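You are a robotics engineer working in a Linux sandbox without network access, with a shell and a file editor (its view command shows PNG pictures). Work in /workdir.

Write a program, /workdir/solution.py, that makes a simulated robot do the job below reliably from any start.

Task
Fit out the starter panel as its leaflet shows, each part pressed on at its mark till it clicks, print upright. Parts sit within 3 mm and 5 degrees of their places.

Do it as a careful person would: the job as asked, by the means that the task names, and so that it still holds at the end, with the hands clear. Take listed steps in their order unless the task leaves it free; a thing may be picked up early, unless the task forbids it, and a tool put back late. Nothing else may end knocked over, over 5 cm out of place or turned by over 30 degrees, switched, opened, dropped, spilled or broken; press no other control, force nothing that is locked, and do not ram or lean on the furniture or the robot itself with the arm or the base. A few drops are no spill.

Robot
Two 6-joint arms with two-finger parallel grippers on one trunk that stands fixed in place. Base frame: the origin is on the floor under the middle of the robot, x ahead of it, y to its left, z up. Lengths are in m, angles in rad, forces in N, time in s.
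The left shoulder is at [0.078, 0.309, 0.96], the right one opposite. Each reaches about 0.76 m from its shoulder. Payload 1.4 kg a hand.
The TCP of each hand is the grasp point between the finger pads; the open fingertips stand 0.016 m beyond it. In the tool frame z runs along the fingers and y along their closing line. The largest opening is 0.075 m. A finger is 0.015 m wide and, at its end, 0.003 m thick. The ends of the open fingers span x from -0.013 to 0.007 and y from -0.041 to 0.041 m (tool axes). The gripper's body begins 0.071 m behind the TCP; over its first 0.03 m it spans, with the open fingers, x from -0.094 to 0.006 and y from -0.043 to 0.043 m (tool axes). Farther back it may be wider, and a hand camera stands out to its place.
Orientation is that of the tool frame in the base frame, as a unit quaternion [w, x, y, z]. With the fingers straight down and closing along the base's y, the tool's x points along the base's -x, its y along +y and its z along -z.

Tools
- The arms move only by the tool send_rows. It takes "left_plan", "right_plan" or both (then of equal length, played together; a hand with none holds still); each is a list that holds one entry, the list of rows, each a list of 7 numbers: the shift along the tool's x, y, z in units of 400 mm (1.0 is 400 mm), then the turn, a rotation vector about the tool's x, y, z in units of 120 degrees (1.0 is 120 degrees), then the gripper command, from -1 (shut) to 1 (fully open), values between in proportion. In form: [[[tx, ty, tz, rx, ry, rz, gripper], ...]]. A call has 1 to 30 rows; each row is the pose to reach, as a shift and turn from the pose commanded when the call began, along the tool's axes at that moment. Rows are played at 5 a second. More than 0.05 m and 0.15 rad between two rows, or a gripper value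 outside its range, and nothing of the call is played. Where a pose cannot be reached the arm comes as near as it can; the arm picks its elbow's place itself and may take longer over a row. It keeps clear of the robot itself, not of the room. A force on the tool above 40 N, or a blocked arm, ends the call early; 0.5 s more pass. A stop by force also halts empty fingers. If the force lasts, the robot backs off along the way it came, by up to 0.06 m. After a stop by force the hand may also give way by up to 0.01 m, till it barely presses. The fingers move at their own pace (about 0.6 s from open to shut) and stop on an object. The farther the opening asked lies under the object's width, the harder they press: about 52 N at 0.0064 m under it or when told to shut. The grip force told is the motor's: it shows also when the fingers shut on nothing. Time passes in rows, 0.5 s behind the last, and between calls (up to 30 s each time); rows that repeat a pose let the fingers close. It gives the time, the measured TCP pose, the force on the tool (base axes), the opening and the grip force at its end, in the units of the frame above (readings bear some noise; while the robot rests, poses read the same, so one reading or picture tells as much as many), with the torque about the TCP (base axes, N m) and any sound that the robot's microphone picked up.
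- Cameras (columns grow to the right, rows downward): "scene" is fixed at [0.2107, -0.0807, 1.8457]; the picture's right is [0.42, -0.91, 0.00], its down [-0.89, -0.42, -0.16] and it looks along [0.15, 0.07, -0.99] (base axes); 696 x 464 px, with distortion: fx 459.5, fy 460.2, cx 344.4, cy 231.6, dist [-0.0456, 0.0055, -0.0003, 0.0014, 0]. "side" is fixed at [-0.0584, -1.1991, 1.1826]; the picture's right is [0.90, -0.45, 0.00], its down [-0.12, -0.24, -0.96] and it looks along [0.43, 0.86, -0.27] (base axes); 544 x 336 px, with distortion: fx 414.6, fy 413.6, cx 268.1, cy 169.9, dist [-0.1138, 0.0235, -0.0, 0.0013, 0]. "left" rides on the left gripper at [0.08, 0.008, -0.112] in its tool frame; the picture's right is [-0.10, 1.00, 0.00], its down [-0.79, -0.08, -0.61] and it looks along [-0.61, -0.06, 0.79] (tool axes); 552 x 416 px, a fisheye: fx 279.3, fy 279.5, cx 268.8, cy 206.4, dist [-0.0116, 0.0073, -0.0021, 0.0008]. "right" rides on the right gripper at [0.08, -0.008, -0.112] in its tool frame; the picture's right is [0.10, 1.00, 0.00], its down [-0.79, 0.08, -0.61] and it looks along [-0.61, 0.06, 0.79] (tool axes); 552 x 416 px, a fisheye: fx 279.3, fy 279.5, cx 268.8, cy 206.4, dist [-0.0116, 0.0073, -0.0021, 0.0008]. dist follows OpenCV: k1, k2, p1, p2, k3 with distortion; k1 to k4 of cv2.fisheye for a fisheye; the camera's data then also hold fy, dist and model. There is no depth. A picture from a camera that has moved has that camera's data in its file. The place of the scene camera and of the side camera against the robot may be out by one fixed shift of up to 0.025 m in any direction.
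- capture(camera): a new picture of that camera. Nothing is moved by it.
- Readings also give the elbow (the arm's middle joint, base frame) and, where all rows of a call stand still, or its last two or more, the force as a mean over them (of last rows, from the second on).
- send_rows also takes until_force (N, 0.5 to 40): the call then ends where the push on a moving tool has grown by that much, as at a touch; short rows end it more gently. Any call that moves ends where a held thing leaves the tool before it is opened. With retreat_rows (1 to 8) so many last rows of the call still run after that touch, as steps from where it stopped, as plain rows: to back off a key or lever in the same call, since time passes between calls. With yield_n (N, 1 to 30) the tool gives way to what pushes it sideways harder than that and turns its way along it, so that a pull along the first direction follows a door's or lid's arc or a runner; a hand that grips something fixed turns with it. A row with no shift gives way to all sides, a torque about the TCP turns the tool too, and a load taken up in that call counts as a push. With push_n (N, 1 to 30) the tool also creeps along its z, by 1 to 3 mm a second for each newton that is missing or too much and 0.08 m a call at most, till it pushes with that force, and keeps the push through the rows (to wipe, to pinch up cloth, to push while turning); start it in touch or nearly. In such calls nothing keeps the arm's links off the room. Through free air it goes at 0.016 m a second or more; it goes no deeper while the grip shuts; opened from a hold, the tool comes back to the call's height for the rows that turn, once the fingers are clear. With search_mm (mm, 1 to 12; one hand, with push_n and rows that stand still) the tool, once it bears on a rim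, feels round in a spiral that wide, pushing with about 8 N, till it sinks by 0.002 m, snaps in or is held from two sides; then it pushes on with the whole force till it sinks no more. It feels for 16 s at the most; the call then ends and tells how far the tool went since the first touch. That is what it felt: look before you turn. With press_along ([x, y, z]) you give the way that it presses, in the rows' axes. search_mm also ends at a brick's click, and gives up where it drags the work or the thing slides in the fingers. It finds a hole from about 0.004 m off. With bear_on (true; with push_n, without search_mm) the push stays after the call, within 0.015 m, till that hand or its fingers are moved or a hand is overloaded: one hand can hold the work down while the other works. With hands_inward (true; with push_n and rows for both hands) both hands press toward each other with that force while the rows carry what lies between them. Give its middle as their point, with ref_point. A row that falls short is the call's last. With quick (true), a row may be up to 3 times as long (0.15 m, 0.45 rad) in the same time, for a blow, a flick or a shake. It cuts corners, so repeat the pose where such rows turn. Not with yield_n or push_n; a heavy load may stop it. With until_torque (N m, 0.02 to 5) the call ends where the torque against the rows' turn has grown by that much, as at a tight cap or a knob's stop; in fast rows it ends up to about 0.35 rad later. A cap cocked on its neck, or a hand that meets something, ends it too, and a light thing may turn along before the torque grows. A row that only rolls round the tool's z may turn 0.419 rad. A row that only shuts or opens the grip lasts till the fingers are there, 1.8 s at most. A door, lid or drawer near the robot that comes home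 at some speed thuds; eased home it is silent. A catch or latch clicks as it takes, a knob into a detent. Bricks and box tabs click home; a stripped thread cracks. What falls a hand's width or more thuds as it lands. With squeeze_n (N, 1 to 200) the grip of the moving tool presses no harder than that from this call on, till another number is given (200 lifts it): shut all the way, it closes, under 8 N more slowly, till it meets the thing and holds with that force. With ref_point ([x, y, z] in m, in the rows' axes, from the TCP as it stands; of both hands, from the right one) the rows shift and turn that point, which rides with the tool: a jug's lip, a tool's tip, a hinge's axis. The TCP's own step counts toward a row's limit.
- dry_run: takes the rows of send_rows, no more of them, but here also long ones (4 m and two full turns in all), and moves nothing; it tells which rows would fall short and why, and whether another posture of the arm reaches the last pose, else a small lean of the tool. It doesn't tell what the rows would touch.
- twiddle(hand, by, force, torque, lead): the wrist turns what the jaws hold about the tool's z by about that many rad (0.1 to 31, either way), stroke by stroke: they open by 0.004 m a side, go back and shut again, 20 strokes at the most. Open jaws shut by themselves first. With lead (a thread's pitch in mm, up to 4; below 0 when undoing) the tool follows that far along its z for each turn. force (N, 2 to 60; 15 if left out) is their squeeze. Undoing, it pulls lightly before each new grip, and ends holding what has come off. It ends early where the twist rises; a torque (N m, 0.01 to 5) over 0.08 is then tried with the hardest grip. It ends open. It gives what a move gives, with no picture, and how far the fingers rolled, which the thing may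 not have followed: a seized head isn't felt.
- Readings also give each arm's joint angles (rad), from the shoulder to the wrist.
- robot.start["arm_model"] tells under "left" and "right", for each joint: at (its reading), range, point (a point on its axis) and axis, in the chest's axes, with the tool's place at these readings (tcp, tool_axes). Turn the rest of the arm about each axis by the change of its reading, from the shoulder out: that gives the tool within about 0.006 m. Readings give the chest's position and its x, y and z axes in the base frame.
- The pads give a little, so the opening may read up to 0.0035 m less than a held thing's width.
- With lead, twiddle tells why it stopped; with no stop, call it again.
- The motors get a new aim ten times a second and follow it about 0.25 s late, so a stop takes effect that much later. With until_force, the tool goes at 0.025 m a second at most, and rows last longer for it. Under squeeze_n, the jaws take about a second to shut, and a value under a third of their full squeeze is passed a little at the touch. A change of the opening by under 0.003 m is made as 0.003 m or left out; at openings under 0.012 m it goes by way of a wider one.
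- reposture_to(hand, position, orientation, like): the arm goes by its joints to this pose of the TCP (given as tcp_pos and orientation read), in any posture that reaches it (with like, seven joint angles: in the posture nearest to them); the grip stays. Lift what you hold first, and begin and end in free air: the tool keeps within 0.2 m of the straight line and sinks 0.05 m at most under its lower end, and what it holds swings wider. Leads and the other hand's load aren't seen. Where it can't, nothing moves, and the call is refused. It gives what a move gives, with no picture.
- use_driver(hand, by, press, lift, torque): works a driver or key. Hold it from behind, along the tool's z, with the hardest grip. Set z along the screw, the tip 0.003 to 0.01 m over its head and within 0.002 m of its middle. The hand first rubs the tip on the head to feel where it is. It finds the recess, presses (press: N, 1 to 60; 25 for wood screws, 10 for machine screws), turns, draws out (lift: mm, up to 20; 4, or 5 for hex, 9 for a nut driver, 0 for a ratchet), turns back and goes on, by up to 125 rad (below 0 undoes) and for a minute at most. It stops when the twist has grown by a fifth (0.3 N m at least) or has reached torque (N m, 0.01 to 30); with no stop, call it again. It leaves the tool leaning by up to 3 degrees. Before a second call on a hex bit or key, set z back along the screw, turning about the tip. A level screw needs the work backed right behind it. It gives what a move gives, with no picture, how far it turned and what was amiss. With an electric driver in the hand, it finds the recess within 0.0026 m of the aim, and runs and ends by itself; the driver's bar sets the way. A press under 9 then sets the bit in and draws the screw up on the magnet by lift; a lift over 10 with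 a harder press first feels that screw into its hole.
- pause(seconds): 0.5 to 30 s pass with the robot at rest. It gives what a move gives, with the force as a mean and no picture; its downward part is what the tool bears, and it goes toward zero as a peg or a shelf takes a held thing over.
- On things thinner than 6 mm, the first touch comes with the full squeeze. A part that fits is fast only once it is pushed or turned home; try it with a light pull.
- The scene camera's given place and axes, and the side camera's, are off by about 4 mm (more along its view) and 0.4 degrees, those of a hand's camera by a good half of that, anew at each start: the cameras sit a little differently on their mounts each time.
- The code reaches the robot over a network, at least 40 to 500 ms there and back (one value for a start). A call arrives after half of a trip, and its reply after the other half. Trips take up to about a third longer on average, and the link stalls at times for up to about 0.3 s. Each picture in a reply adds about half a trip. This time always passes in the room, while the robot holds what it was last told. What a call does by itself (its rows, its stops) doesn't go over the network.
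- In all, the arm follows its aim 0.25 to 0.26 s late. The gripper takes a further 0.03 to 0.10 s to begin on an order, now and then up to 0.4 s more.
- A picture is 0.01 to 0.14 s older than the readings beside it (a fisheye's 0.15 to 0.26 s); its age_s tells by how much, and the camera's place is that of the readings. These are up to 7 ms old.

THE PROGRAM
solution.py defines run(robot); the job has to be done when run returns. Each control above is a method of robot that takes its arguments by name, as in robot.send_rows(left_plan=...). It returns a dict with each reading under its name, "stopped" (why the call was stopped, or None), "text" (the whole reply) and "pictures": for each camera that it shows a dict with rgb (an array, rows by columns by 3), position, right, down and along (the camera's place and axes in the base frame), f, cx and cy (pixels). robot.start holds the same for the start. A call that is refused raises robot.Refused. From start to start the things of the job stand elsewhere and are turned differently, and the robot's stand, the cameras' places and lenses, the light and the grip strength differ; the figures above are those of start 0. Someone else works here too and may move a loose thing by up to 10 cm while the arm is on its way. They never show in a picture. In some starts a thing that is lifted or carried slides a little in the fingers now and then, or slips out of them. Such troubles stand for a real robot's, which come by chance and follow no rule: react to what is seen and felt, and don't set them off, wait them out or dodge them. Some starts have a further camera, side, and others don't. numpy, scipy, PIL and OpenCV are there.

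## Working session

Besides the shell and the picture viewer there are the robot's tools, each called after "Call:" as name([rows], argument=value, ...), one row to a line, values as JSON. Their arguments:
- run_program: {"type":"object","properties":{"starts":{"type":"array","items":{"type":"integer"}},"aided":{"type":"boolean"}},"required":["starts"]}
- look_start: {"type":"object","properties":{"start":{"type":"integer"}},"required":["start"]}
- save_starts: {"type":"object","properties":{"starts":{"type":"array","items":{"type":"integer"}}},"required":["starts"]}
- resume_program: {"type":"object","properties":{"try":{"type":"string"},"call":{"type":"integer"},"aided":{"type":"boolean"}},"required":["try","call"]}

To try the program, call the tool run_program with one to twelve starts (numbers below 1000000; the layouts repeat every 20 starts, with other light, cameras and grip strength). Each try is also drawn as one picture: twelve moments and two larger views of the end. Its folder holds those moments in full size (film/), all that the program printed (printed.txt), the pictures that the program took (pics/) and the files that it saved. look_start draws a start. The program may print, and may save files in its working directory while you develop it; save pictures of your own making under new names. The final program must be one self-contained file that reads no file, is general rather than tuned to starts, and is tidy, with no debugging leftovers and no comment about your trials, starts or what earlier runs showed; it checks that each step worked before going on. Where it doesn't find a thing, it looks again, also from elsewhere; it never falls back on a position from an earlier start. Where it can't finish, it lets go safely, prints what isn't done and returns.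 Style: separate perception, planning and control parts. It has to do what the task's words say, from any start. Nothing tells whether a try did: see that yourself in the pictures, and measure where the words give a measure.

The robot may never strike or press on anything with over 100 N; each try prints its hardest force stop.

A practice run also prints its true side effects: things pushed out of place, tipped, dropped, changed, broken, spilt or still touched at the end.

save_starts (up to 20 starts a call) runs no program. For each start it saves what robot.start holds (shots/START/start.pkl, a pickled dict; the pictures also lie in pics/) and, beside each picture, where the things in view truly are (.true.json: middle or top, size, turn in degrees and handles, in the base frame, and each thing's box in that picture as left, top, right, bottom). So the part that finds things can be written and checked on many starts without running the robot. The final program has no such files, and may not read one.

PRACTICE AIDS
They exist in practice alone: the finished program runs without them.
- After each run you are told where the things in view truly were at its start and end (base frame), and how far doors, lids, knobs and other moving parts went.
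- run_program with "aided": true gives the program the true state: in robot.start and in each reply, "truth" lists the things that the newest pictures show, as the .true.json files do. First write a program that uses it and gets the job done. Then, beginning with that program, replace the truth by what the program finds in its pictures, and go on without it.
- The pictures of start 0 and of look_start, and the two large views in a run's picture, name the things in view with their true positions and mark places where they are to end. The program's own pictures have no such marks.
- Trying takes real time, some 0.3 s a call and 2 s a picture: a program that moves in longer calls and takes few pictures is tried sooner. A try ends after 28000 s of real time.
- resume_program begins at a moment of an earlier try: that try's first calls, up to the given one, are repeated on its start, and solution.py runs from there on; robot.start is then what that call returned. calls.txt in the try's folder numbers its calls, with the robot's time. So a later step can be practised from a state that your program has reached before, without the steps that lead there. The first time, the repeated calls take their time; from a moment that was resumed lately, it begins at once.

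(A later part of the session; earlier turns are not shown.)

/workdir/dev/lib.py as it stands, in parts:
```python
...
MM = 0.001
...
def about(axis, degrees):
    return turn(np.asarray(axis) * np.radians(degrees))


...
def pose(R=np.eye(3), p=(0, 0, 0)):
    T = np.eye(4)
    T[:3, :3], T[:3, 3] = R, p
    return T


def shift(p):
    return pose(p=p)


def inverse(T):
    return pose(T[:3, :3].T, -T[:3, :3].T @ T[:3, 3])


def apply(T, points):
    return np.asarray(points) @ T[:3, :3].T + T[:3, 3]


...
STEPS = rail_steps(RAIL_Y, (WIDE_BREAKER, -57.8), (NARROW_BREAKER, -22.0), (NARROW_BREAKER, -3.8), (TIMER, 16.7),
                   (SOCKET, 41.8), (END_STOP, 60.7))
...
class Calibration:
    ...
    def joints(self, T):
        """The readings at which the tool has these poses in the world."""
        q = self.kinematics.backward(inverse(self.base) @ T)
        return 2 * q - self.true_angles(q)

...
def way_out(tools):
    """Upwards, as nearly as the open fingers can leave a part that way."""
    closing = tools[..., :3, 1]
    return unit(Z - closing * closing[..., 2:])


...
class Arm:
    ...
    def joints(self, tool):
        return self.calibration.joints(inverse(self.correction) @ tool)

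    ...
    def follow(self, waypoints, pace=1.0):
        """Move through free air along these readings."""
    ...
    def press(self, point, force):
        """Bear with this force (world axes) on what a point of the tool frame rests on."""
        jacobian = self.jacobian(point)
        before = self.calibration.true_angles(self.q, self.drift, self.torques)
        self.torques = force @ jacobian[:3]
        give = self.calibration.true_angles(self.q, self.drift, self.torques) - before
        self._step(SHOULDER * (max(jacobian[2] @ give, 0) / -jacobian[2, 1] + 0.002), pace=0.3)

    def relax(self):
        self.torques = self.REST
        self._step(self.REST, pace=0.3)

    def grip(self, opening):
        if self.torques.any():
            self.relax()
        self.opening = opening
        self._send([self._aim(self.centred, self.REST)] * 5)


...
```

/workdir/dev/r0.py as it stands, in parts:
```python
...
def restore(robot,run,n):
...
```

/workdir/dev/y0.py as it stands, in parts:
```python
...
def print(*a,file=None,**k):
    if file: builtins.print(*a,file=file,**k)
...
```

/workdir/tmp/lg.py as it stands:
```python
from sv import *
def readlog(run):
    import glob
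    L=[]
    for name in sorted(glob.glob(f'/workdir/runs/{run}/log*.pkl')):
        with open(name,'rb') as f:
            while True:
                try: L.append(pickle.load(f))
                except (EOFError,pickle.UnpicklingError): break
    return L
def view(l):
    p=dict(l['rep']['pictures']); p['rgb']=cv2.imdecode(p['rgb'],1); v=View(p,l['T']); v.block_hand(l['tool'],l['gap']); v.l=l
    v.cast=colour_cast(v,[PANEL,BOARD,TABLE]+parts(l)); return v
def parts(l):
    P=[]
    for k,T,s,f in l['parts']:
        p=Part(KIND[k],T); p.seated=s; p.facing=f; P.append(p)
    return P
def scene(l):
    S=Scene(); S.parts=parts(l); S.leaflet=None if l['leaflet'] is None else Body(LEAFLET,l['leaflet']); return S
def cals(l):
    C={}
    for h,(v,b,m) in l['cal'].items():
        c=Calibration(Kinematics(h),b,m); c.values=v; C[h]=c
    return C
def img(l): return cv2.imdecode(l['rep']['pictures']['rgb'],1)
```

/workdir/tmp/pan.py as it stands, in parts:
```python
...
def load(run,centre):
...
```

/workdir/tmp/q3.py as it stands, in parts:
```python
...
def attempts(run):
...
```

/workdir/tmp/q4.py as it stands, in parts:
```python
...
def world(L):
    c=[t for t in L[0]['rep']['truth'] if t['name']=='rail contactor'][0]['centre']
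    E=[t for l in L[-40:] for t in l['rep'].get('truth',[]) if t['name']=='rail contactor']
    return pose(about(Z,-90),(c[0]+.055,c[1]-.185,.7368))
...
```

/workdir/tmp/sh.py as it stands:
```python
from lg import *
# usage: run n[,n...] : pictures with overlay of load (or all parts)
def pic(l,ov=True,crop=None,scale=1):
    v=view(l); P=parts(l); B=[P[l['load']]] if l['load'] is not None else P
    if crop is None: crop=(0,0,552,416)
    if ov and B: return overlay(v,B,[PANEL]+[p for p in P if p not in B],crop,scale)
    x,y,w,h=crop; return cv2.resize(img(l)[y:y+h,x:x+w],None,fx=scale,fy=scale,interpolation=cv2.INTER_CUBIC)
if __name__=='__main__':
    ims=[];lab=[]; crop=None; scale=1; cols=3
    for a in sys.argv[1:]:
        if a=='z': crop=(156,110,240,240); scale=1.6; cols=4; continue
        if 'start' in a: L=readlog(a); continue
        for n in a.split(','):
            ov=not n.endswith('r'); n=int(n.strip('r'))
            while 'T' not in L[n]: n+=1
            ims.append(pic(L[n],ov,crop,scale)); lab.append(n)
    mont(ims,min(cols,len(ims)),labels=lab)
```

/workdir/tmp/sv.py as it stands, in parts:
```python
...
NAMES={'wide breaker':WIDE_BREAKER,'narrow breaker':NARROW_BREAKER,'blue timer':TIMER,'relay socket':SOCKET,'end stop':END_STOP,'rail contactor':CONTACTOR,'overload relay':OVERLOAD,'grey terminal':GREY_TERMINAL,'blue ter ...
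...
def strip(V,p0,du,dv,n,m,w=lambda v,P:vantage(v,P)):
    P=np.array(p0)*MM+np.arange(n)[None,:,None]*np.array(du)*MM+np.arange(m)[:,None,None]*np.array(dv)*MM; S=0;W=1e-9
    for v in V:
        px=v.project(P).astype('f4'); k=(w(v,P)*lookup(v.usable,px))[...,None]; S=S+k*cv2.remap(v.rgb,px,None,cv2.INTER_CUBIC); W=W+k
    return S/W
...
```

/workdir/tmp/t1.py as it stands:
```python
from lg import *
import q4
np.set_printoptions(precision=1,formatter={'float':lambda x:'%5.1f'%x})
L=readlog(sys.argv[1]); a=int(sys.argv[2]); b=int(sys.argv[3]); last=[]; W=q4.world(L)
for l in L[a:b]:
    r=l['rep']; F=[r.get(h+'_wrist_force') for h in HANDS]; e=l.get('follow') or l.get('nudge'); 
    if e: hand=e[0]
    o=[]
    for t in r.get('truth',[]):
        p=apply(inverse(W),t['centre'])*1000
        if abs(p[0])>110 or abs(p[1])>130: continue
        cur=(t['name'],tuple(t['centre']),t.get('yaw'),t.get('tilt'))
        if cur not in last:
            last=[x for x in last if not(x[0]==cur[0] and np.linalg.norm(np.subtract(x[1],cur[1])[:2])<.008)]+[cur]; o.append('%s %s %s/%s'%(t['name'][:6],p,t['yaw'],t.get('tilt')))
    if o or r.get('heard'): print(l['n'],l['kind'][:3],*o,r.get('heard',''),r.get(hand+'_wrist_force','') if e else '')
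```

Call:
resume_program(try="016_start63", call=864, aided=true)

```text
start 63: the program ran to its end; ended at 1501 s after 22 calls; force stops 0; side effects: none; picture: runs/018_start63/film.png
truly, at the start (base frame, m): wide breaker middle [0.553, 0.403, 0.752], turned 8.0 degrees; narrow breaker middle [0.458, 0.425, 0.766], turned -90.0 degrees; narrow breaker middle [0.338, 0.425, 0.766], turned -90.0 degrees; blue timer middle [0.454, 0.473, 0.74], turned 89.0 degrees; relay socket middle [0.338, 0.362, 0.744], turned -90.0 degrees; end stop middle [0.241, -0.233, 0.734], turned -145.0 degrees; rail contactor middle [0.338, 0.285, 0.768], turned -90.0 degrees; overload relay middle [0.473, -0.08, 0.765], turned -90.0 degrees; grey terminal middle [0.243, 0.005, 0.735], turned 20.0 degrees; grey terminal middle [0.37, -0.065, 0.735], turned -46.0 degrees; grey terminal middle [0.298, -0.065, 0.75], turned -90.0 degrees; blue terminal middle [0.315, -0.28, 0.733], turned -90.0 degrees; green terminal middle [0.226, 0.094, 0.735], turned 128.0 degrees; end stop middle [0.254, -0.168, 0.734], turned -87.0 degrees; orange relay middle [0.48, -0.167, 0.739], turned 165.0 degrees; black contact block middle [0.501, -0.291, 0.741], turned -45.0 degrees
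truly, at the end (base frame, m): wide breaker middle [0.465, 0.158, 0.774], turned -90.0 degrees; narrow breaker middle [0.465, 0.123, 0.774], turned -90.0 degrees; narrow breaker middle [0.465, 0.104, 0.774], turned -90.0 degrees; blue timer middle [0.465, 0.084, 0.772], turned -90.0 degrees; relay socket middle [0.465, 0.059, 0.752], turned 90.0 degrees; end stop middle [0.241, -0.233, 0.734], turned -143.0 degrees; rail contactor middle [0.321, 0.162, 0.776], turned -90.0 degrees; overload relay middle [0.322, 0.117, 0.774], turned -90.0 degrees; grey terminal middle [0.321, 0.064, 0.758], turned 90.0 degrees; grey terminal middle [0.321, 0.076, 0.758], turned -90.0 degrees; grey terminal middle [0.321, 0.088, 0.758], turned 90.0 degrees; blue terminal middle [0.321, 0.051, 0.758], turned 90.0 degrees; green terminal middle [0.314, 0.038, 0.761], turned 90.0 degrees; end stop middle [0.465, 0.039, 0.753], turned -91.0 degrees; orange relay middle [0.481, -0.167, 0.739], turned 167.0 degrees; black contact block middle [0.501, -0.292, 0.741], turned -45.0 degrees
start grey88,758/1 grey76,758/0 grey64,758/0 blue51,758/1 gree38,758/1 Fz 3.2 
pull 4 grey88,758/1 grey76,758/0 grey64,758/0 blue51,758/1 gree38,759/1 Fz -5.3 [('snap', None)]
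pull 8 grey88,758/1 grey76,758/0 grey64,758/0 blue51,758/1 gree38,759/1 Fz -6.3 
pull 12 grey88,758/1 grey76,758/0 grey64,758/0 blue51,758/1 gree38,770/1 Fz -4.0 [('pop', None)]
pull 15 grey88,758/1 grey76,758/0 grey64,758/0 blue51,758/1 gree38,772/2 Fz -1.4 
pull 22 grey88,758/1 grey76,758/0 grey64,758/0 blue51,758/1 gree38,779/1 Fz -3.8 
relax grey88,758/1 grey76,758/0 grey64,758/0 blue51,758/1 gree38,779/1 Fz -1.0 
press 4 grey88,758/1 grey76,758/0 grey64,758/0 blue51,758/1 gree39,772/2 Fz 1.9 
press 8 grey88,758/1 grey76,758/0 grey64,758/0 blue51,758/1 gree38,765/2 Fz 6.6 
press 12 grey88,758/1 grey76,758/0 grey64,758/0 blue51,758/1 gree38,765/2 Fz 13.1 
press 20 grey88,758/1 grey76,758/0 grey64,758/0 blue51,758/1 gree38,765/2 Fz 21.3 
press 31 grey88,758/1 grey76,758/0 grey64,758/0 blue51,758/1 gree38,765/2 Fz 29.1 
relax grey88,758/1 grey76,758/0 grey64,758/0 blue51,758/1 gree38,765/2 Fz 2.1 
pull 4 grey88,758/1 grey76,758/0 grey64,758/0 blue51,758/1 gree38,769/2 Fz -3.7 
pull 8 grey88,758/1 grey76,758/0 grey64,758/0 blue51,758/1 gree39,770/2 Fz -4.8 
pull 12 grey88,758/1 grey76,758/0 grey64,758/0 blue51,758/1 gree39,775/2 Fz -4.9 
pull 15 grey88,758/1 grey76,758/0 grey64,758/0 blue51,758/1 gree38,779/2 Fz -2.9 
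pull 22 grey88,758/1 grey76,758/0 grey64,758/0 blue51,758/1 gree39,785/2 Fz -4.0 
pull 28 grey88,758/1 grey76,758/0 grey64,758/0 blue51,758/1 gree39,791/2 Fz -4.6 
relax grey88,758/1 grey76,758/0 grey64,758/0 blue51,758/1 gree39,791/2 Fz 0.2 
open grey88,758/1 grey76,758/0 grey64,758/0 blue51,758/1 gree38,761/10 Fz -0.3
```

```bash
cd /workdir/tmp && cat > exp.py <<'E'
cell=restore(robot,'016_start63',864); arm=cell.arm; name='green terminal'
def show(tag):
    t=[t for t in robot.last.get('truth',[]) if 'terminal' in t['name']]
    t.sort(key=lambda t:-t['centre'][1])
    print(tag,*['%d,%d/%d'%(100-round(x['centre'][1]*1000),round(x['centre'][2]*1000)-758,x.get('tilt')) for x in t[2:]],'F',robot.last[arm.hand+'_wrist_force'],robot.heard or ''); robot.heard.clear()
def pull(hs):
    start=arm.tool
    for h in hs:
        arm.follow([arm.joints(shift(np.array(h)*MM)@start)],.15); show('to %s'%(h,))
    arm.relax(); show('relax')
show('start'); T0=arm.tool
pull([(x,0,-4) for x in (2,4,6,8,11,14,18,22,10,0,-4,-8,-12,-16,-20,-8,0,3,6)])
E

```

```text
(no output)
```

Call:
resume_program(try="016_start63", call=864, aided=true)

```text
start 63: the program ran to its end; ended at 1502 s after 20 calls; force stops 0; side effects: sp green is still touched; picture: runs/019_start63/film.png
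truly, at the start (base frame, m): wide breaker middle [0.553, 0.403, 0.752], turned 8.0 degrees; narrow breaker middle [0.458, 0.425, 0.766], turned -90.0 degrees; narrow breaker middle [0.338, 0.425, 0.766], turned -90.0 degrees; blue timer middle [0.454, 0.473, 0.74], turned 89.0 degrees; relay socket middle [0.338, 0.362, 0.744], turned -90.0 degrees; end stop middle [0.241, -0.233, 0.734], turned -145.0 degrees; rail contactor middle [0.338, 0.285, 0.768], turned -90.0 degrees; overload relay middle [0.473, -0.08, 0.765], turned -90.0 degrees; grey terminal middle [0.243, 0.005, 0.735], turned 20.0 degrees; grey terminal middle [0.37, -0.065, 0.735], turned -46.0 degrees; grey terminal middle [0.298, -0.065, 0.75], turned -90.0 degrees; blue terminal middle [0.315, -0.28, 0.733], turned -90.0 degrees; green terminal middle [0.226, 0.094, 0.735], turned 128.0 degrees; end stop middle [0.254, -0.168, 0.734], turned -87.0 degrees; orange relay middle [0.48, -0.167, 0.739], turned 165.0 degrees; black contact block middle [0.501, -0.291, 0.741], turned -45.0 degrees
truly, at the end (base frame, m): wide breaker middle [0.465, 0.158, 0.774], turned -90.0 degrees; narrow breaker middle [0.465, 0.123, 0.774], turned -90.0 degrees; narrow breaker middle [0.465, 0.104, 0.774], turned -90.0 degrees; blue timer middle [0.465, 0.084, 0.772], turned -90.0 degrees; relay socket middle [0.465, 0.059, 0.752], turned 90.0 degrees; end stop middle [0.241, -0.233, 0.734], turned -143.0 degrees; rail contactor middle [0.321, 0.162, 0.776], turned -90.0 degrees; overload relay middle [0.322, 0.117, 0.774], turned -90.0 degrees; grey terminal middle [0.321, 0.064, 0.758], turned 90.0 degrees; grey terminal middle [0.321, 0.076, 0.758], turned -90.0 degrees; grey terminal middle [0.321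, 0.088, 0.758], turned 90.0 degrees; blue terminal middle [0.321, 0.051, 0.758], turned 90.0 degrees; green terminal middle [0.322, 0.038, 0.758], turned 91.0 degrees; end stop middle [0.465, 0.039, 0.753], turned -91.0 degrees; orange relay middle [0.481, -0.167, 0.739], turned 167.0 degrees; black contact block middle [0.501, -0.292, 0.741], turned -45.0 degrees
start 36,0/0 49,0/1 62,0/1 F [-1.8, -1.2, 3.2] 
to (2, 0, -4) 36,0/0 49,0/1 62,0/1 F [-2.9, 4.9, 3.6] 
to (4, 0, -4) 36,0/0 49,0/1 62,0/1 F [-4.7, 6.3, 3.7] [('snap', None)]
to (6, 0, -4) 36,0/0 49,0/1 62,0/2 F [-5.6, 7.1, 3.3] 
to (8, 0, -4) 36,0/0 49,0/1 62,0/2 F [-5.9, 8.0, 4.7] 
to (11, 0, -4) 36,0/0 49,0/1 62,0/3 F [-4.4, 8.5, 3.8] 
to (14, 0, -4) 36,0/0 49,0/1 63,1/3 F [-3.4, 9.5, 3.4] 
to (18, 0, -4) 36,0/0 49,0/1 63,1/4 F [-4.6, 9.7, 4.2] 
to (22, 0, -4) 36,0/0 49,0/1 63,1/4 F [-3.1, 10.6, 4.7] 
to (10, 0, -4) 36,0/0 49,0/1 62,0/3 F [6.0, -6.5, -0.6] 
to (0, 0, -4) 36,0/0 49,0/1 62,0/1 F [2.5, -6.6, -1.5] 
to (-4, 0, -4) 36,0/0 49,0/1 62,0/1 F [2.6, -6.2, 3.8] 
to (-8, 0, -4) 36,0/0 49,0/1 61,0/1 F [1.9, -6.8, -0.6] [('pop', None)]
to (-12, 0, -4) 36,0/0 49,0/1 61,0/1 F [-0.6, -6.6, 4.5] 
to (-16, 0, -4) 36,0/0 49,0/2 61,0/2 F [1.5, -9.9, -0.6] 
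to (-20, 0, -4) 36,0/1 49,0/2 61,0/2 F [1.3, -8.9, 5.7] 
to (-8, 0, -4) 36,0/0 49,0/1 61,0/1 F [-5.5, 3.5, 2.3] 
to (0, 0, -4) 36,0/0 49,0/1 61,0/1 F [-4.8, 6.9, 3.1] 
to (3, 0, -4) 36,0/0 49,0/1 62,0/1 F [-4.2, 6.8, 3.7] 
to (6, 0, -4) 36,0/0 49,0/1 62,0/2 F [-4.2, 7.1, 3.2] 
relax 36,0/0 49,0/1 62,0/2 F [1.5, -1.9, -0.8]
```

```bash
cd /workdir/tmp && awk '/^STEP 6/{f=1} /^STEP 7/{f=0} f' ../runs/016_start68/out.txt | cut -c1-220 | tail -32 | head -14; cat b1.py; python b1.py 016_start68 464; python b1.py 016_start63 1159; python sh.py 016_start68 437,464,464r 016_start63 1116,1159,1159r
```

```text
f0.9 f1.1 1.1     #397 m0.99 e0.5   at [-0.4 -0.8  1.2  3.8  4.8  1.7] 1.5
f1.2     #403 m0.98 e0.7      confirm end stop 0.85 moved 1.1 1.5
STEP 6 contactor right down cost 8.3 at [-155.8   -9.    14.7] up [ 1. -0. -0.] z [-0.5 -0.  -0.9] pad [17.9  0.  69.5] y [0. 1. 0.] # 403 cpu 79 min 20
f2.2 f4.3     #408 m0.86 e2.9      confirm contactor 0.75 moved 1.4 0.9
f2.9 2.9     #410 m0.84 e1.3      confirm contactor 0.67 moved 0.3 1.5
f1.7 1.8    gap 45.6 of 45.9
f5.1     #414 m0.83 e3.0      load ['0.88', '0.89', '0.89'] [-1.  -0.  -0.   3.9 -6.7 -2. ]
   then False 4.3 [ 180.  -105.    -7.8] z [-0.9  0.  -0.5]
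f3.6 f2.4 3.2 2.6 2.1     #421 m0.68 e1.6   at [  2.   -1.3  -2.   -7.2 -12.5   2.7] 3.2
3.2 2.2     #423 m0.68 e1.5   at [  1.7  -0.9  -1.6   3.7 -10.3   7.7] 2.5
f1.2     #429 m0.66 e0.6      confirm contactor 0.81 moved 0.8 1.3
STEP 6 contactor right down cost 3.3 at [ 180.  -111.6   31.7] up [-0.  0.  1.] z [-0.  -0.3 -1. ] pad [ 0.   0.  41.9] y [-1. -0.  0.] # 429 cpu 81 min 21
f1.0     #431 m0.81 e1.2      confirm contactor 0.67 moved 0.2 0.6
f0.6 0.6     #433 m0.79 e0.9      confirm contactor 0.66 moved 0.3 0.8
from lg import *
np.set_printoptions(precision=1)
for a in sys.argv[1:]:
    if 'start' in a: L=readlog(a); print(a); continue
    n=int(a); k=n
    while 'T' not in L[k]: k-=1
    l=L[k]; h=l['cam']; c=cals(l)[h]; S=scene(l); corr=l['tool']@inverse(c.tool(l['q'],l['drift']))
    for m in range(k+1,n+6):
        e=L[m].get('follow') or L[m].get('nudge')
        if not e: continue
        q=e[4]; r=L[m]['rep']; gap=r[h+'_finger_gap']; tool=corr@c.tool(q)
        ce,ra,own=Space(c,[]).spheres(q[None],gap); ce=apply(corr,ce[0]); ra=np.r_[HAND_RADII,ra[len(HAND_RADII):]]
        o=[]
        for b,nm in [(p,p.kind.name) for p in S.parts]+[(PANEL,'panel'),(BOARD,'board'),(TABLE,'table'),(S.leaflet,'leaflet')]:
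            d=b.distance(ce)-ra; i=d.argmin(); o.append((d[i]*1000,nm,apply(inverse(tool),ce[i])*1000))
        o.sort(key=lambda x:x[0]); print(m,'err',(e[2]-q)*1000,'own %.0f'%(own[0]*1000),'F',np.array(r[h+'_wrist_force']),'M',np.array(r[h+'_wrist_torque'])*10,*['%.1f %s %s'%x for x in o[:3]],q)
016_start68
465 err [  2.6 -13.5 -24.4  40.9  -0.3   1. ] own 30 F [ -8.3  -8.4 -11.1] M [ 4.2  0.9 -1.1] -0.7 contactor [-11.1  28.2 -15. ] 4.2 panel [-5.7 24.2 14.5] 20.5 narrow breaker [-78.9 -33.2 -53. ] [0.8 1.2 0.8 1.3 1.4 0.8]
466 err [ -3.8 -23.  -44.6  69.2 -24.  -14.5] own 30 F [-15.1 -13.7 -17.1] M [ 4.1  0.6 -1.8] -1.6 contactor [-30.9  27.   -6. ] 5.6 panel [-5.7 24.2 14.5] 23.3 narrow breaker [-78.9 -33.2 -53. ] [0.8 1.2 0.8 1.3 1.4 0.8]
467 err [-0.7 -7.   5.4  0.  -0.8 -2.2] own 30 F [ 6.6  7.1 -3.2] M [0.3 0.4 0.6] -1.8 contactor [-30.9  27.   -6. ] 3.6 panel [-5.7 24.2 14.5] 21.5 narrow breaker [-78.9 -33.2 -53. ] [0.8 1.2 0.8 1.3 1.4 0.8]
469 err [ -2.   12.9 -16.2  10.1  -0.7   1.7] own 30 F [-1.5 -1.6 -3.5] M [ 0.3 -1.   0. ] 14.9 contactor [-5.7 31.1 14.5] 54.9 panel [-5.7 31.1 14.5] 60.6 narrow breaker [-70.2 -38.3 -38. ] [0.8 1.1 0.7 1.5 1.4 0.8]
016_start63
1160 err [  2.7 -15.  -20.4  34.5  -1.6   1.5] own 30 F [-1.5  0.8 -8.7] M [-0.3 -2.   0.5] -0.3 orange relay [ -8.6 -17.6  -6. ] 3.8 relay socket [ 5.3 14.8 14.5] 4.8 end stop [ -5.7 -14.8  14.5] [ 0.6  1.   1.1  1.   1.5 -0.9]
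1161 err [  1.6 -26.7 -46.4  72.7  -0.4   1.5] own 30 F [ -7.1   5.1 -13. ] M [-0.6 -2.6  0.4] -0.9 orange relay [ 5.3 14.8 14.5] 5.0 relay socket [ 5.3 14.8 14.5] 5.4 end stop [ -5.7 -14.8  14.5] [ 0.6  1.   1.1  1.   1.5 -0.9]
1162 err [-0.  -7.3  2.1  6.2  1.2 -0.1] own 30 F [-1.3  1.5 -2.8] M [ 0.3 -0.2  0. ] -0.5 orange relay [ 5.3 14.8 14.5] 2.0 relay socket [ 5.3 14.8 14.5] 2.6 end stop [ -5.7 -14.8  14.5] [ 0.6  1.   1.1  1.   1.5 -0.9]
1164 err [ 2.3  2.8  0.9  2.4 -0.4 -0.4] own 30 F [-1.1 -0.3 -3.4] M [-0.4 -0.4  0.5] 19.6 timer [ 5.3 21.8 14.5] 22.0 orange relay [ 5.3 21.8 14.5] 35.8 narrow breaker [ 5.3 21.8 14.5] [ 0.6  0.9  1.   1.1  1.5 -0.9]
```

View /workdir/tmp/a.png

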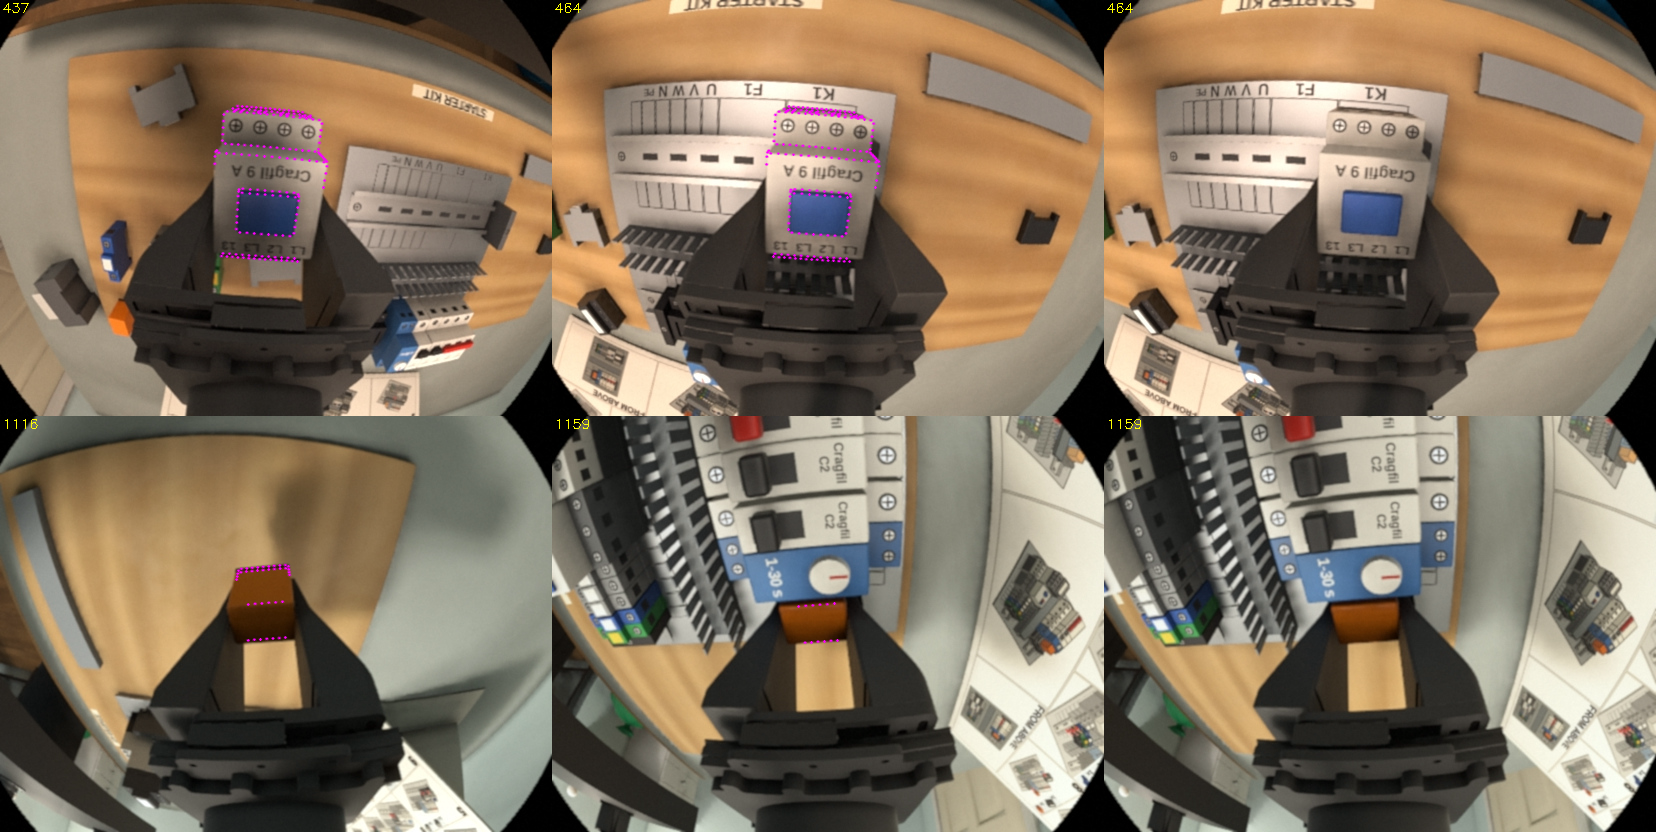

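```bash
cd /workdir/tmp && cat > t4.py <<'E'
from lg import *
import q3,q4
R=[]
for s in sys.argv[1:]:
    s=s.strip('/').split('/')[-1]
    L=readlog(s)
    if not L: continue
    W=q4.world(L)
    if int(s[9:])%20==8:
        c=[t for l in L for t in l['rep'].get('truth',[]) if t['name']=='overload relay'][-1]['centre']; W=pose(about(Z,-90),(c[0]+.072,round((c[1]-.016)/.05)*.05,.7368))
    for a in q3.attempts('../runs/'+s):
        st=STEPS[a['step']]
        if a['step']==16: continue
        n=a['n']; o=[]; h={'L':'left','R':'right'}[a['hand']]
        for l in L[n:n+18]:
            r=l['rep']; tr=[t for t in r.get('truth',[]) if NAMES.get(t['name']) is st.kind]
            if l['kind']=='capture' and l['n']>n: break
            if not tr: continue
            d,t=min([(apply(inverse(W),t['centre'])-apply(st.seat,st.kind.shape.middle),t) for t in tr],key=lambda x:np.linalg.norm(x[0][:2]))
            o.append((*(d*1000),r.get(h+'_wrist_force',[0,0,0])[2],'snap' in str(r.get('heard')),t.get('tilt')))
        a['o']=np.array(o,float); a['W']=W[:2,3]; a['s']=s; R.append(a)
pickle.dump(R,open('att.pkl','wb'))
E
python t4.py ../runs/01[56]*/; cat > t5.py <<'E'
import pickle,numpy as np
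np.set_printoptions(precision=2,suppress=True,linewidth=200)
R=[a for a in pickle.load(open('att.pkl','rb')) if len(a['o'])>4]
print({a['s']:tuple(a['W'].round(3).tolist()) for a in R})
for name,S in (('big',(0,6,7)),('narrow',(1,2,3)),('socket',(4,)),('stop',(5,13)),('term',(8,9,10,11,12)),('block',(14,)),('relay',(15,))):
    for h in 'LR':
        A=[a for a in R if a['step'] in S and a['hand']==h and a['k']==0]
        if not A: continue
        ok=np.array([a['o'][:,4].any() for a in A]); g=np.array([a['goal'][0] for a in A])
        X=np.array([[a['o'][0,0]-a['atv'][0],a['o'][0,0],a['o'][1,0],a['o'][3,0],a['o'][a['o'][:,3].argmax(),0],a['o'][-1,0]] for a in A])
        print(name,h,len(A),'ok %.2f'%ok.mean(),'goal %.2f'%g.mean(),'mean',X.mean(0),'sd',X.std(0),'okend %.2f %.2f'%(X[ok,-1].mean(),X[ok,-1].std()),'fail',X[~ok,4].round(1))
E
python t5.py
```

```text
{'015_start42': (0.393, -0.05), '015_start44': (0.393, 0.0), '015_start45': (0.443, 0.05), '015_start46': (0.443, 0.05), '015_start48': (0.386, -0.25), '015_start49': (0.393, 0.0), '015_start50': (0.443, -0.05), '015_start51': (0.393, 0.0), '015_start52': (0.393, 0.0), '015_start53': (0.443, -0.05), '016_start54': (0.393, 0.05), '016_start55': (0.493, 0.0), '016_start56': (0.493, 0.0), '016_start57': (0.393, 0.05), '016_start58': (0.443, -0.05), '016_start59': (0.393, -0.05), '016_start60': (0.493, -0.05), '016_start63': (0.393, 0.1), '016_start65': (0.443, 0.05), '016_start68': (0.393, 0.0), '016_start71': (0.393, 0.0), '016_start73': (0.443, -0.05)}
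big L 21 ok 0.95 goal -0.30 mean [ 0.55  0.31 -0.07 -0.02 -0.16 -0.16] sd [0.54 0.53 0.39 0.43 0.27 0.27] okend -0.16 0.27 fail [-0.2]
big R 24 ok 0.79 goal -0.29 mean [-0.33  0.02  0.52  0.1   0.85  0.85] sd [0.69 0.88 0.75 0.68 1.86 1.86] okend 0.08 0.44 fail [ 6.2  3.8  3.2 -0.2  5.8]
narrow L 27 ok 0.85 goal 0.02 mean [ -8.83  -8.87  -9.02  -9.2  -10.17 -10.17] sd [47.18 47.24 47.21 47.76 47.8  47.8 ] okend -0.27 0.48 fail [  -5.7   -8.7 -253.7   -0.2]
narrow R 19 ok 0.47 goal 0.50 mean [0.97 0.93 1.14 1.09 2.77 2.77] sd [0.86 0.82 1.05 0.88 2.43 2.43] okend 0.59 0.67 fail [4.3 1.3 5.8 5.  5.8 5.3 3.3 7.  6.3 3.3]
socket L 8 ok 0.50 goal -0.06 mean [-0.61 -0.8  -1.42 -0.8  -0.42 -0.42] sd [0.67 0.71 0.48 1.   1.22 1.22] okend 0.20 0.00 fail [-1.8 -2.8 -0.8  1.2]
socket R 14 ok 0.36 goal -0.04 mean [-18.84 -18.37 -17.73 -18.01 -15.09 -15.16] sd [64.17 64.19 64.09 64.29 64.59 64.57] okend -0.20 0.49 fail [   4.2 -247.8    6.2    6.2    4.2    1.2    5.2    5.2    5.2]
stop L 10 ok 0.80 goal -0.06 mean [-0.32 -0.31 -0.81 -0.41 -0.81 -0.81] sd [0.46 0.65 0.75 0.41 0.98 0.98] okend -0.49 0.78 fail [-1.6 -2.6]
stop R 31 ok 0.74 goal 0.05 mean [-0.31 -0.02  0.14  0.08  1.24  1.21] sd [0.92 0.76 0.75 0.73 1.97 1.97] okend 0.24 0.64 fail [ 5.4  4.4  4.4 -0.7  5.3  4.3  5.4  3.3]
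term L 50 ok 0.88 goal 0.00 mean [-0.26 -0.09 -0.45 -0.47 -0.57 -0.61] sd [0.5  0.73 0.8  0.79 0.81 0.84] okend -0.62 0.69 fail [-1.7 -1.3  2.5  0.3 -1.7 -1.3]
term R 55 ok 0.64 goal -0.07 mean [-9.15 -8.89 -8.55 -8.91 -7.62 -7.62] sd [46.87 46.87 46.85 46.77 46.99 46.99] okend -7.19 41.64 fail [   2.5    5.9    5.9    2.3    4.7   -2.1    1.9   -1.1 -248.3    4.5    8.9    7.3    4.7    6.5    7.3    1.9    4.9    4.9    5.9    3.9]
block L 1 ok 1.00 goal 0.20 mean [ 0.6  0.8 -0.2  0.8 -0.2 -0.2] sd [0. 0. 0. 0. 0. 0.] okend -0.20 0.00 fail []
block R 11 ok 0.91 goal 0.03 mean [-0.32 -0.11  0.16 -0.38 -0.38 -0.38] sd [1.   0.9  0.64 0.94 0.83 0.83] okend -0.60 0.49 fail [1.8]
relay L 3 ok 0.33 goal -0.17 mean [-1.33 -0.8  -1.47 -2.13 -2.47 -2.13] sd [0.56 0.82 1.7  1.25 1.25 1.25] okend -0.80 0.00 fail [-2.8 -3.8]
relay R 15 ok 0.87 goal 0.02 mean [-0.81 -0.8  -0.67 -1.   -0.8  -0.73] sd [0.9  0.97 0.72 1.05 1.15 1.12] okend -0.80 0.68 fail [-2.8  2.2]
```

```bash
cd /workdir/tmp && sed -n 325,345p ../runs/013_start37/out.txt | cut -c1-170; sed -n 628,644p ../runs/014_start44/out.txt | cut -c1-170; python t1.py 014_start44 1305 1320 | cut -c1-300 | tail -12; python t1.py 015_start45 392 410 | cut -c1-200 | tail -14
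```

```text
   snug False
    #660 m0.86 e0.4      load ['0.79'] [-0.   0.   0.1 -0.5  0.8 -1.1] chi 0
   F5 [ 0.5 -0.   7.  -5.  -0.5 15.1]
    #662 m0.85 e0.5      load ['0.78'] [-0.   0.   0.  -0.4  0.2 -1.2] chi 0
   F10 [ 0.5 -0.1  6.3 -5.3 -1.5 15.6]
    #664 m0.85 e1.0      load ['0.79'] [-0.1  0.   0.2 -0.8  0.6  0.6] chi 2
   F15 [ 0.6 -0.1  4.9 -5.9 -2.6 15.3]
    #666 m0.85 e1.3      load ['0.80'] [-0.  -0.   0.  -0.3 -1.5  1.1] chi 1
   F20 [ 0.6 -0.1  3.9 -6.5 -2.6 14.9]
    #668 m0.85 e1.9      load ['0.80'] [-0.  -0.   0.  -0.6 -1.1  1. ] chi 1
   F25 [ 0.5 -0.1  3.9 -6.6 -2.2 14.4]
    #670 m0.84 e1.4      load ['0.79'] [-0.  -0.   0.  -0.3 -0.7  0.4] chi 0
   F30 [ 0.5 -0.1  3.8 -6.5 -2.2 14.1]
f14.1 14.3 14.3 14.2 14.2   SETBACK something is in the way of the right hand
   !! 676 {'heard': 'pop'} None
f9.9     #677 m0.86 e1.2      load ['0.83'] [ 0.  -0.  -0.   3.2  1.5 -0.8] chi 4
f1.2 f1.7 1.8     #680 m0.60 e1.7      load ['0.82'] [-0.1  0.1  0.1  0.4  1.3 -0.1] chi 1
   at [ 1.2  0.4  1.6  1.9 -1.3 -1.8] 2.1
f0.7     #686 m0.60 e0.9      confirm overload relay 0.75 moved 1.2 1.4
STEP 7 overload relay right press cost 4.3 at [212.6  -3.9  28.4] up [-0. -0.  1.] z [-0.3 -0.  -1. ] pad [ 0.   0.  58.9] y [ 0. -1. -0.] # 686 cpu 141 min 31
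f1.4     #688 m0.61 e0.5      confirm overload relay 0.76 moved 0.2 0.1
f1.0 f0.9 1.2     #1295 m0.81 e1.3   at [ 1.1  0.9  1.2  4.8 -1.7 -6.8] 1.9
f1.5     #1301 m0.67 e1.3      confirm orange relay 0.54 moved 1.7 1.6
STEP 15 orange relay right press cost 4.0 at [313.9 -34.2  12.7] up [-0. -0.  1.] z [-0.4 -0.  -0.9] pad [ 0.   0.  25.4] y [ 0. -1.  0.] # 1301 cpu 202 min 78
f1.5     #1303 m0.99 e1.6      confirm orange relay 0.50 moved 0.6 0.8
f0.5 0.5     #1305 m0.99 e0.5      confirm orange relay 0.50 moved 1.1 1.4
f1.3 1.3    gap 26.1 of 26.6
f1.3     #1309 m0.99 e1.4      load ['0.87', '0.87', '0.88'] [-0.9 -0.  -0.6 -0.7 10.7  0.8]
   then True 3.9 [41.8 72.  24.2] z [-0.4 -0.  -0.9]
f8.6     #1311 m0.88 e0.8      load ['0.84', '0.86', '0.90'] [ -0.1   0.   -0.   -1.3 -15.2   1.7]
      confirm relay socket 0.70 moved 0.9 0.4
   goal [   -0.4    -0.2     0.     -0.     -0.  -3128.2] leeway inf
   !! 1314 {'heard': 'pop'} None
f80.4 87.0 89.8 91.9 91.8   SETBACK something is in the way of the right hand
f3.4     #1321 m0.79 e0.8      load ['0.82', '0.96', '0.96'] [  1.3   0.   -2.    0.  -33.5  -0.8]
f2.4 f2.0 2.0     #1324 m0.75 e1.9   at [ 3.3 -1.4 -0.3 -1.8  4.7 -6.3] 3.6
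3.5 0.9     #1326 m0.74 e0.4   at [ 0.4 -0.9 -0.2  3.1  9.5  4.4] 1.1
f1.2     #1332 m0.77 e0.8      confirm orange relay 0.45 moved 2.9 1.0
1305 cap wide b [-59.0  72.0  37.2] -90.0/0 narrow [-24.0  72.0  37.2] -90.0/0 narrow [ -6.0  72.0  37.2] -89.0/0 blue t [ 14.0  71.0  36.2] -89.0/2 relay  [ 41.0  72.0  15.2] 90.0/0 end st [ 60.0  72.0  16.2] -91.0/0 rail c [-63.0 -72.0  39.2] -90.0/0 overlo [-16.0 -72.0  36.2] -89.0/0 grey t [ 13.
1310 sen orange [ 49.0  63.0  95.2] -90.0/1  [-8.3, -2.3, 0.3]
1312 sen orange [ 44.0  35.0  45.2] -46.0/12  
1313 sen narrow [ -6.0  72.0  37.2] -89.0/1 orange [ 63.0  29.0  21.2] 3.0/17  
1314 sen blue t [ 14.0  71.0  35.2] -89.0/2 end st [ 74.0  93.0  11.2] -180.0/92 end st [ 74.0 -72.0  16.2] -90.0/1 pop 
1318 sen relay  [ 40.0  72.0  15.2] 90.0/0  [7.0, -4.3, -1.1]
1319 sen narrow [ -6.0  72.0  37.2] -89.0/0  
392 sen blue t [ 16.0  72.0  35.2] -90.0/0 relay  [ 42.0  72.0  15.2] 90.0/0 end st [ 61.0  72.0  17.2] -90.0/1 overlo [-17.0 -71.0  47.2] -90.0/0  [-0.7, 0.8, -1.8]
394 sen overlo [-16.0 -71.0  45.2] -90.0/0  [-2.8, -1.8, 1.3]
395 sen overlo [-15.0 -72.0  44.2] -90.0/0  
397 sen overlo [-16.0 -72.0  40.2] -90.0/0  [-1.3, -4.1, 8.7]
398 sen overlo [-17.0 -72.0  38.2] -90.0/0  [-0.3, -4.6, 16.1]
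400 sen blue t [ 32.0  58.0  37.2] -87.0/2 relay  [ 58.0  59.0  17.2] 93.0/2 end st [ 78.0  60.0  18.2] -87.0/2 overlo [  5.0 -87.0  45.2] -87.0/5  [4.7, 6.4, -19.8]
402 sen blue t [ 32.0  57.0  35.2] -87.0/0 relay  [ 58.0  58.0  15.2] 93.0/0 end st [ 78.0  59.0  17.2] -87.0/1 overlo [  5.0 -88.0  39.2] -87.0/5  [2.8, -2.8, 4.7]
403 sen overlo [  5.0 -87.0  39.2] -87.0/5  [-12.8, -8.7, 1.3]
407 sen blue t [ 35.0  53.0  35.2] -84.0/0 relay  [ 61.0  56.0  15.2] 96.0/0 end st [ 81.0  58.0  17.2] -84.0/1 overlo [ -0.0 -79.0  98.2] -86.0/4 pop [-1.3, -0.2, -1.7]
408 cap overlo [ -1.0 -78.0 100.2] -86.0/3  
```

```bash
cd /workdir/tmp && cat > exp.py <<'E'
cell=restore(robot,'016_start68',463); arm=cell.arm; name='rail contactor'
def show(tag):
    t=[t for t in robot.last.get('truth',[]) if t['name'] in (name,'wide breaker')]
    print(tag,[(np.array(x['centre'])*1000,x.get('tilt')) for x in t],'F',robot.last[arm.hand+'_wrist_force'],robot.heard or ''); robot.heard.clear()
show('start')
arm.grip(arm.gap+6*MM); show('open')
arm.follow([arm.joints(shift(6*MM*way_out(arm.tool))@arm.tool)],.35); show('up')
arm.grip(0); show('shut')
for f in (12,18,25,31):
    arm.press(cell.foot,-f*Z); show(f)
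arm.relax(); show('relax'); start=arm.tool
for h in (8,15,22,28,35,42,50):
    arm.follow([arm.joints(shift(h*MM*Z)@start)],.15); show('pull %d'%h)
E

```

```text
(no output)
```

Call:
resume_program(try="016_start68", call=463, aided=true)

```text
start 68: the program ran to its end; ended at 953 s after 15 calls; force stops 0; side effects: sp contactor is still touched; picture: runs/020_start68/film.png
truly, at the start (base frame, m): wide breaker middle [0.551, 0.195, 0.752], turned 0.0 degrees; narrow breaker middle [0.458, 0.325, 0.766], turned -90.0 degrees; narrow breaker middle [0.338, 0.325, 0.766], turned -90.0 degrees; blue timer middle [0.458, 0.268, 0.764], turned -90.0 degrees; relay socket middle [0.267, 0.381, 0.74], turned -4.0 degrees; end stop middle [0.236, 0.015, 0.734], turned -29.0 degrees; rail contactor middle [0.384, 0.156, 0.751], turned -42.0 degrees; overload relay middle [0.47, -0.422, 0.742], turned 113.0 degrees; grey terminal middle [0.39, -0.158, 0.735], turned 175.0 degrees; grey terminal middle [0.383, -0.265, 0.75], turned -90.0 degrees; grey terminal middle [0.242, -0.265, 0.735], turned 19.0 degrees; blue terminal middle [0.383, -0.315, 0.75], turned -90.0 degrees; green terminal middle [0.383, -0.215, 0.75], turned -90.0 degrees; end stop middle [0.25, -0.171, 0.734], turned 59.0 degrees; orange relay middle [0.473, -0.325, 0.749], turned -90.0 degrees; black contact block middle [0.5, -0.175, 0.745], turned 24.0 degrees
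truly, at the end (base frame, m): wide breaker middle [0.465, 0.058, 0.774], turned -90.0 degrees; narrow breaker middle [0.465, 0.005, 0.774], turned -90.0 degrees; narrow breaker middle [0.465, 0.023, 0.774], turned -90.0 degrees; blue timer middle [0.465, -0.015, 0.772], turned -91.0 degrees; relay socket middle [0.465, -0.041, 0.752], turned -90.0 degrees; end stop middle [0.356, 0.284, 0.734], turned 0.0 degrees; rail contactor middle [0.319, 0.064, 0.822], turned -89.0 degrees; overload relay middle [0.47, -0.422, 0.742], turned 113.0 degrees; grey terminal middle [0.39, -0.158, 0.735], turned -143.0 degrees; grey terminal middle [0.383, -0.265, 0.75], turned -90.0 degrees; grey terminal middle [0.242, -0.265, 0.735], turned 12.0 degrees; blue terminal middle [0.383, -0.315, 0.75], turned -90.0 degrees; green terminal middle [0.383, -0.215, 0.75], turned -90.0 degrees; end stop middle [0.465, -0.062, 0.753], turned -90.0 degrees; orange relay middle [0.473, -0.325, 0.749], turned -90.0 degrees; black contact block middle [0.5, -0.175, 0.745], turned 24.0 degrees
start [(array([465.,  59., 774.]), 0), (array([321.,  62., 778.]), 0)] F [0.3, -2.1, 1.0] 
open [(array([465.,  59., 774.]), 0), (array([321.,  62., 778.]), 0)] F [9.2, 9.0, -1.1] 
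up [(array([465.,  59., 774.]), 0), (array([321.,  62., 778.]), 0)] F [-1.5, -1.6, -3.2] 
shut [(array([465.,  59., 774.]), 0), (array([321.,  62., 778.]), 0)] F [-7.9, -8.0, -1.3] 
12 [(array([465.,  59., 774.]), 0), (array([321.,  62., 778.]), 0)] F [-0.4, 0.0, 10.0] 
18 [(array([465.,  59., 774.]), 0), (array([321.,  62., 778.]), 0)] F [-4.0, -5.0, 16.3] 
25 [(array([465.,  59., 774.]), 0), (array([321.,  62., 776.]), 0)] F [0.2, 1.3, 22.8] [('snap', None)]
31 [(array([465.,  59., 774.]), 0), (array([321.,  62., 776.]), 0)] F [2.0, 2.0, 27.7] 
relax [(array([465.,  59., 774.]), 0), (array([321.,  62., 776.]), 0)] F [6.5, 7.2, 0.7] 
pull 8 [(array([465.,  59., 774.]), 0), (array([321.,  62., 776.]), 0)] F [3.5, 4.7, -5.9] 
pull 15 [(array([465.,  59., 774.]), 0), (array([321.,  62., 776.]), 0)] F [-5.4, -4.6, -10.6] 
pull 22 [(array([465.,  59., 774.]), 0), (array([321.,  62., 777.]), 0)] F [-9.8, -9.6, -13.4] 
pull 28 [(array([465.,  58., 774.]), 0), (array([321.,  62., 777.]), 0)] F [-10.5, -10.2, -15.9] 
pull 35 [(array([467.,  58., 776.]), 2), (array([321.,  62., 786.]), 1)] F [-14.1, -12.6, -17.5] 
pull 42 [(array([465.,  58., 774.]), 0), (array([321.,  63., 814.]), 0)] F [-1.0, -0.3, -6.7] [('pop', None)]
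pull 50 [(array([465.,  58., 774.]), 0), (array([319.,  64., 822.]), 0)] F [-2.0, -2.8, -6.2]
```

```bash
cd /workdir/tmp && cat > exp.py <<'E'
cell=restore(robot,'016_start68',463); arm=cell.arm; name='rail contactor'
def show(tag):
    t=[t for t in robot.last.get('truth',[]) if t['name'] in (name,'wide breaker')]
    print(tag,[(np.array(x['centre'])*1000,x.get('tilt')) for x in t],'F',robot.last[arm.hand+'_wrist_force'],robot.heard or ''); robot.heard.clear()
start=arm.tool
for h in (22,28,32,35,35,38,42,50):
    arm.follow([arm.joints(shift(h*MM*Z)@start)],.15); show('pull %d'%h)
E

```

```text
(no output)
```

Call:
resume_program(try="016_start68", call=463, aided=true)

```text
start 68: the program ran to its end; ended at 943 s after 8 calls; force stops 0; side effects: sp contactor is still touched; picture: runs/021_start68/film.png
truly, at the start (base frame, m): wide breaker middle [0.551, 0.195, 0.752], turned 0.0 degrees; narrow breaker middle [0.458, 0.325, 0.766], turned -90.0 degrees; narrow breaker middle [0.338, 0.325, 0.766], turned -90.0 degrees; blue timer middle [0.458, 0.268, 0.764], turned -90.0 degrees; relay socket middle [0.267, 0.381, 0.74], turned -4.0 degrees; end stop middle [0.236, 0.015, 0.734], turned -29.0 degrees; rail contactor middle [0.384, 0.156, 0.751], turned -42.0 degrees; overload relay middle [0.47, -0.422, 0.742], turned 113.0 degrees; grey terminal middle [0.39, -0.158, 0.735], turned 175.0 degrees; grey terminal middle [0.383, -0.265, 0.75], turned -90.0 degrees; grey terminal middle [0.242, -0.265, 0.735], turned 19.0 degrees; blue terminal middle [0.383, -0.315, 0.75], turned -90.0 degrees; green terminal middle [0.383, -0.215, 0.75], turned -90.0 degrees; end stop middle [0.25, -0.171, 0.734], turned 59.0 degrees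; orange relay middle [0.473, -0.325, 0.749], turned -90.0 degrees; black contact block middle [0.5, -0.175, 0.745], turned 24.0 degrees
truly, at the end (base frame, m): wide breaker middle [0.465, 0.058, 0.774], turned -90.0 degrees; narrow breaker middle [0.465, 0.005, 0.774], turned -90.0 degrees; narrow breaker middle [0.465, 0.023, 0.774], turned -90.0 degrees; blue timer middle [0.465, -0.015, 0.772], turned -91.0 degrees; relay socket middle [0.465, -0.041, 0.752], turned -90.0 degrees; end stop middle [0.356, 0.284, 0.734], turned 0.0 degrees; rail contactor middle [0.32, 0.063, 0.828], turned -89.0 degrees; overload relay middle [0.47, -0.422, 0.742], turned 113.0 degrees; grey terminal middle [0.39, -0.158, 0.735], turned -143.0 degrees; grey terminal middle [0.383, -0.265, 0.75], turned -90.0 degrees; grey terminal middle [0.242, -0.265, 0.735], turned 12.0 degrees; blue terminal middle [0.383, -0.315, 0.75], turned -90.0 degrees; green terminal middle [0.383, -0.215, 0.75], turned -90.0 degrees; end stop middle [0.465, -0.062, 0.753], turned -90.0 degrees; orange relay middle [0.473, -0.325, 0.749], turned -90.0 degrees; black contact block middle [0.5, -0.175, 0.745], turned 24.0 degrees
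pull 22 [(array([465.,  59., 774.]), 0), (array([321.,  62., 778.]), 0)] F [-13.2, -11.7, -15.6] 
pull 28 [(array([465.,  59., 774.]), 0), (array([321.,  62., 778.]), 0)] F [-15.4, -14.7, -18.2] 
pull 32 [(array([465.,  59., 774.]), 0), (array([321.,  62., 778.]), 1)] F [-10.0, -9.3, -16.3] 
pull 35 [(array([465.,  59., 774.]), 0), (array([321.,  62., 778.]), 1)] F [-10.1, -8.3, -17.6] 
pull 35 [(array([465.,  59., 774.]), 0), (array([321.,  62., 778.]), 1)] F [-9.0, -6.3, -17.5] 
pull 38 [(array([466.,  59., 775.]), 1), (array([321.,  62., 784.]), 1)] F [-9.3, -7.5, -17.4] 
pull 42 [(array([466.,  58., 775.]), 1), (array([321.,  62., 784.]), 1)] F [-11.6, -10.0, -18.3] 
pull 50 [(array([465.,  58., 774.]), 0), (array([320.,  63., 828.]), 0)] F [-1.0, -0.1, -5.7]
```

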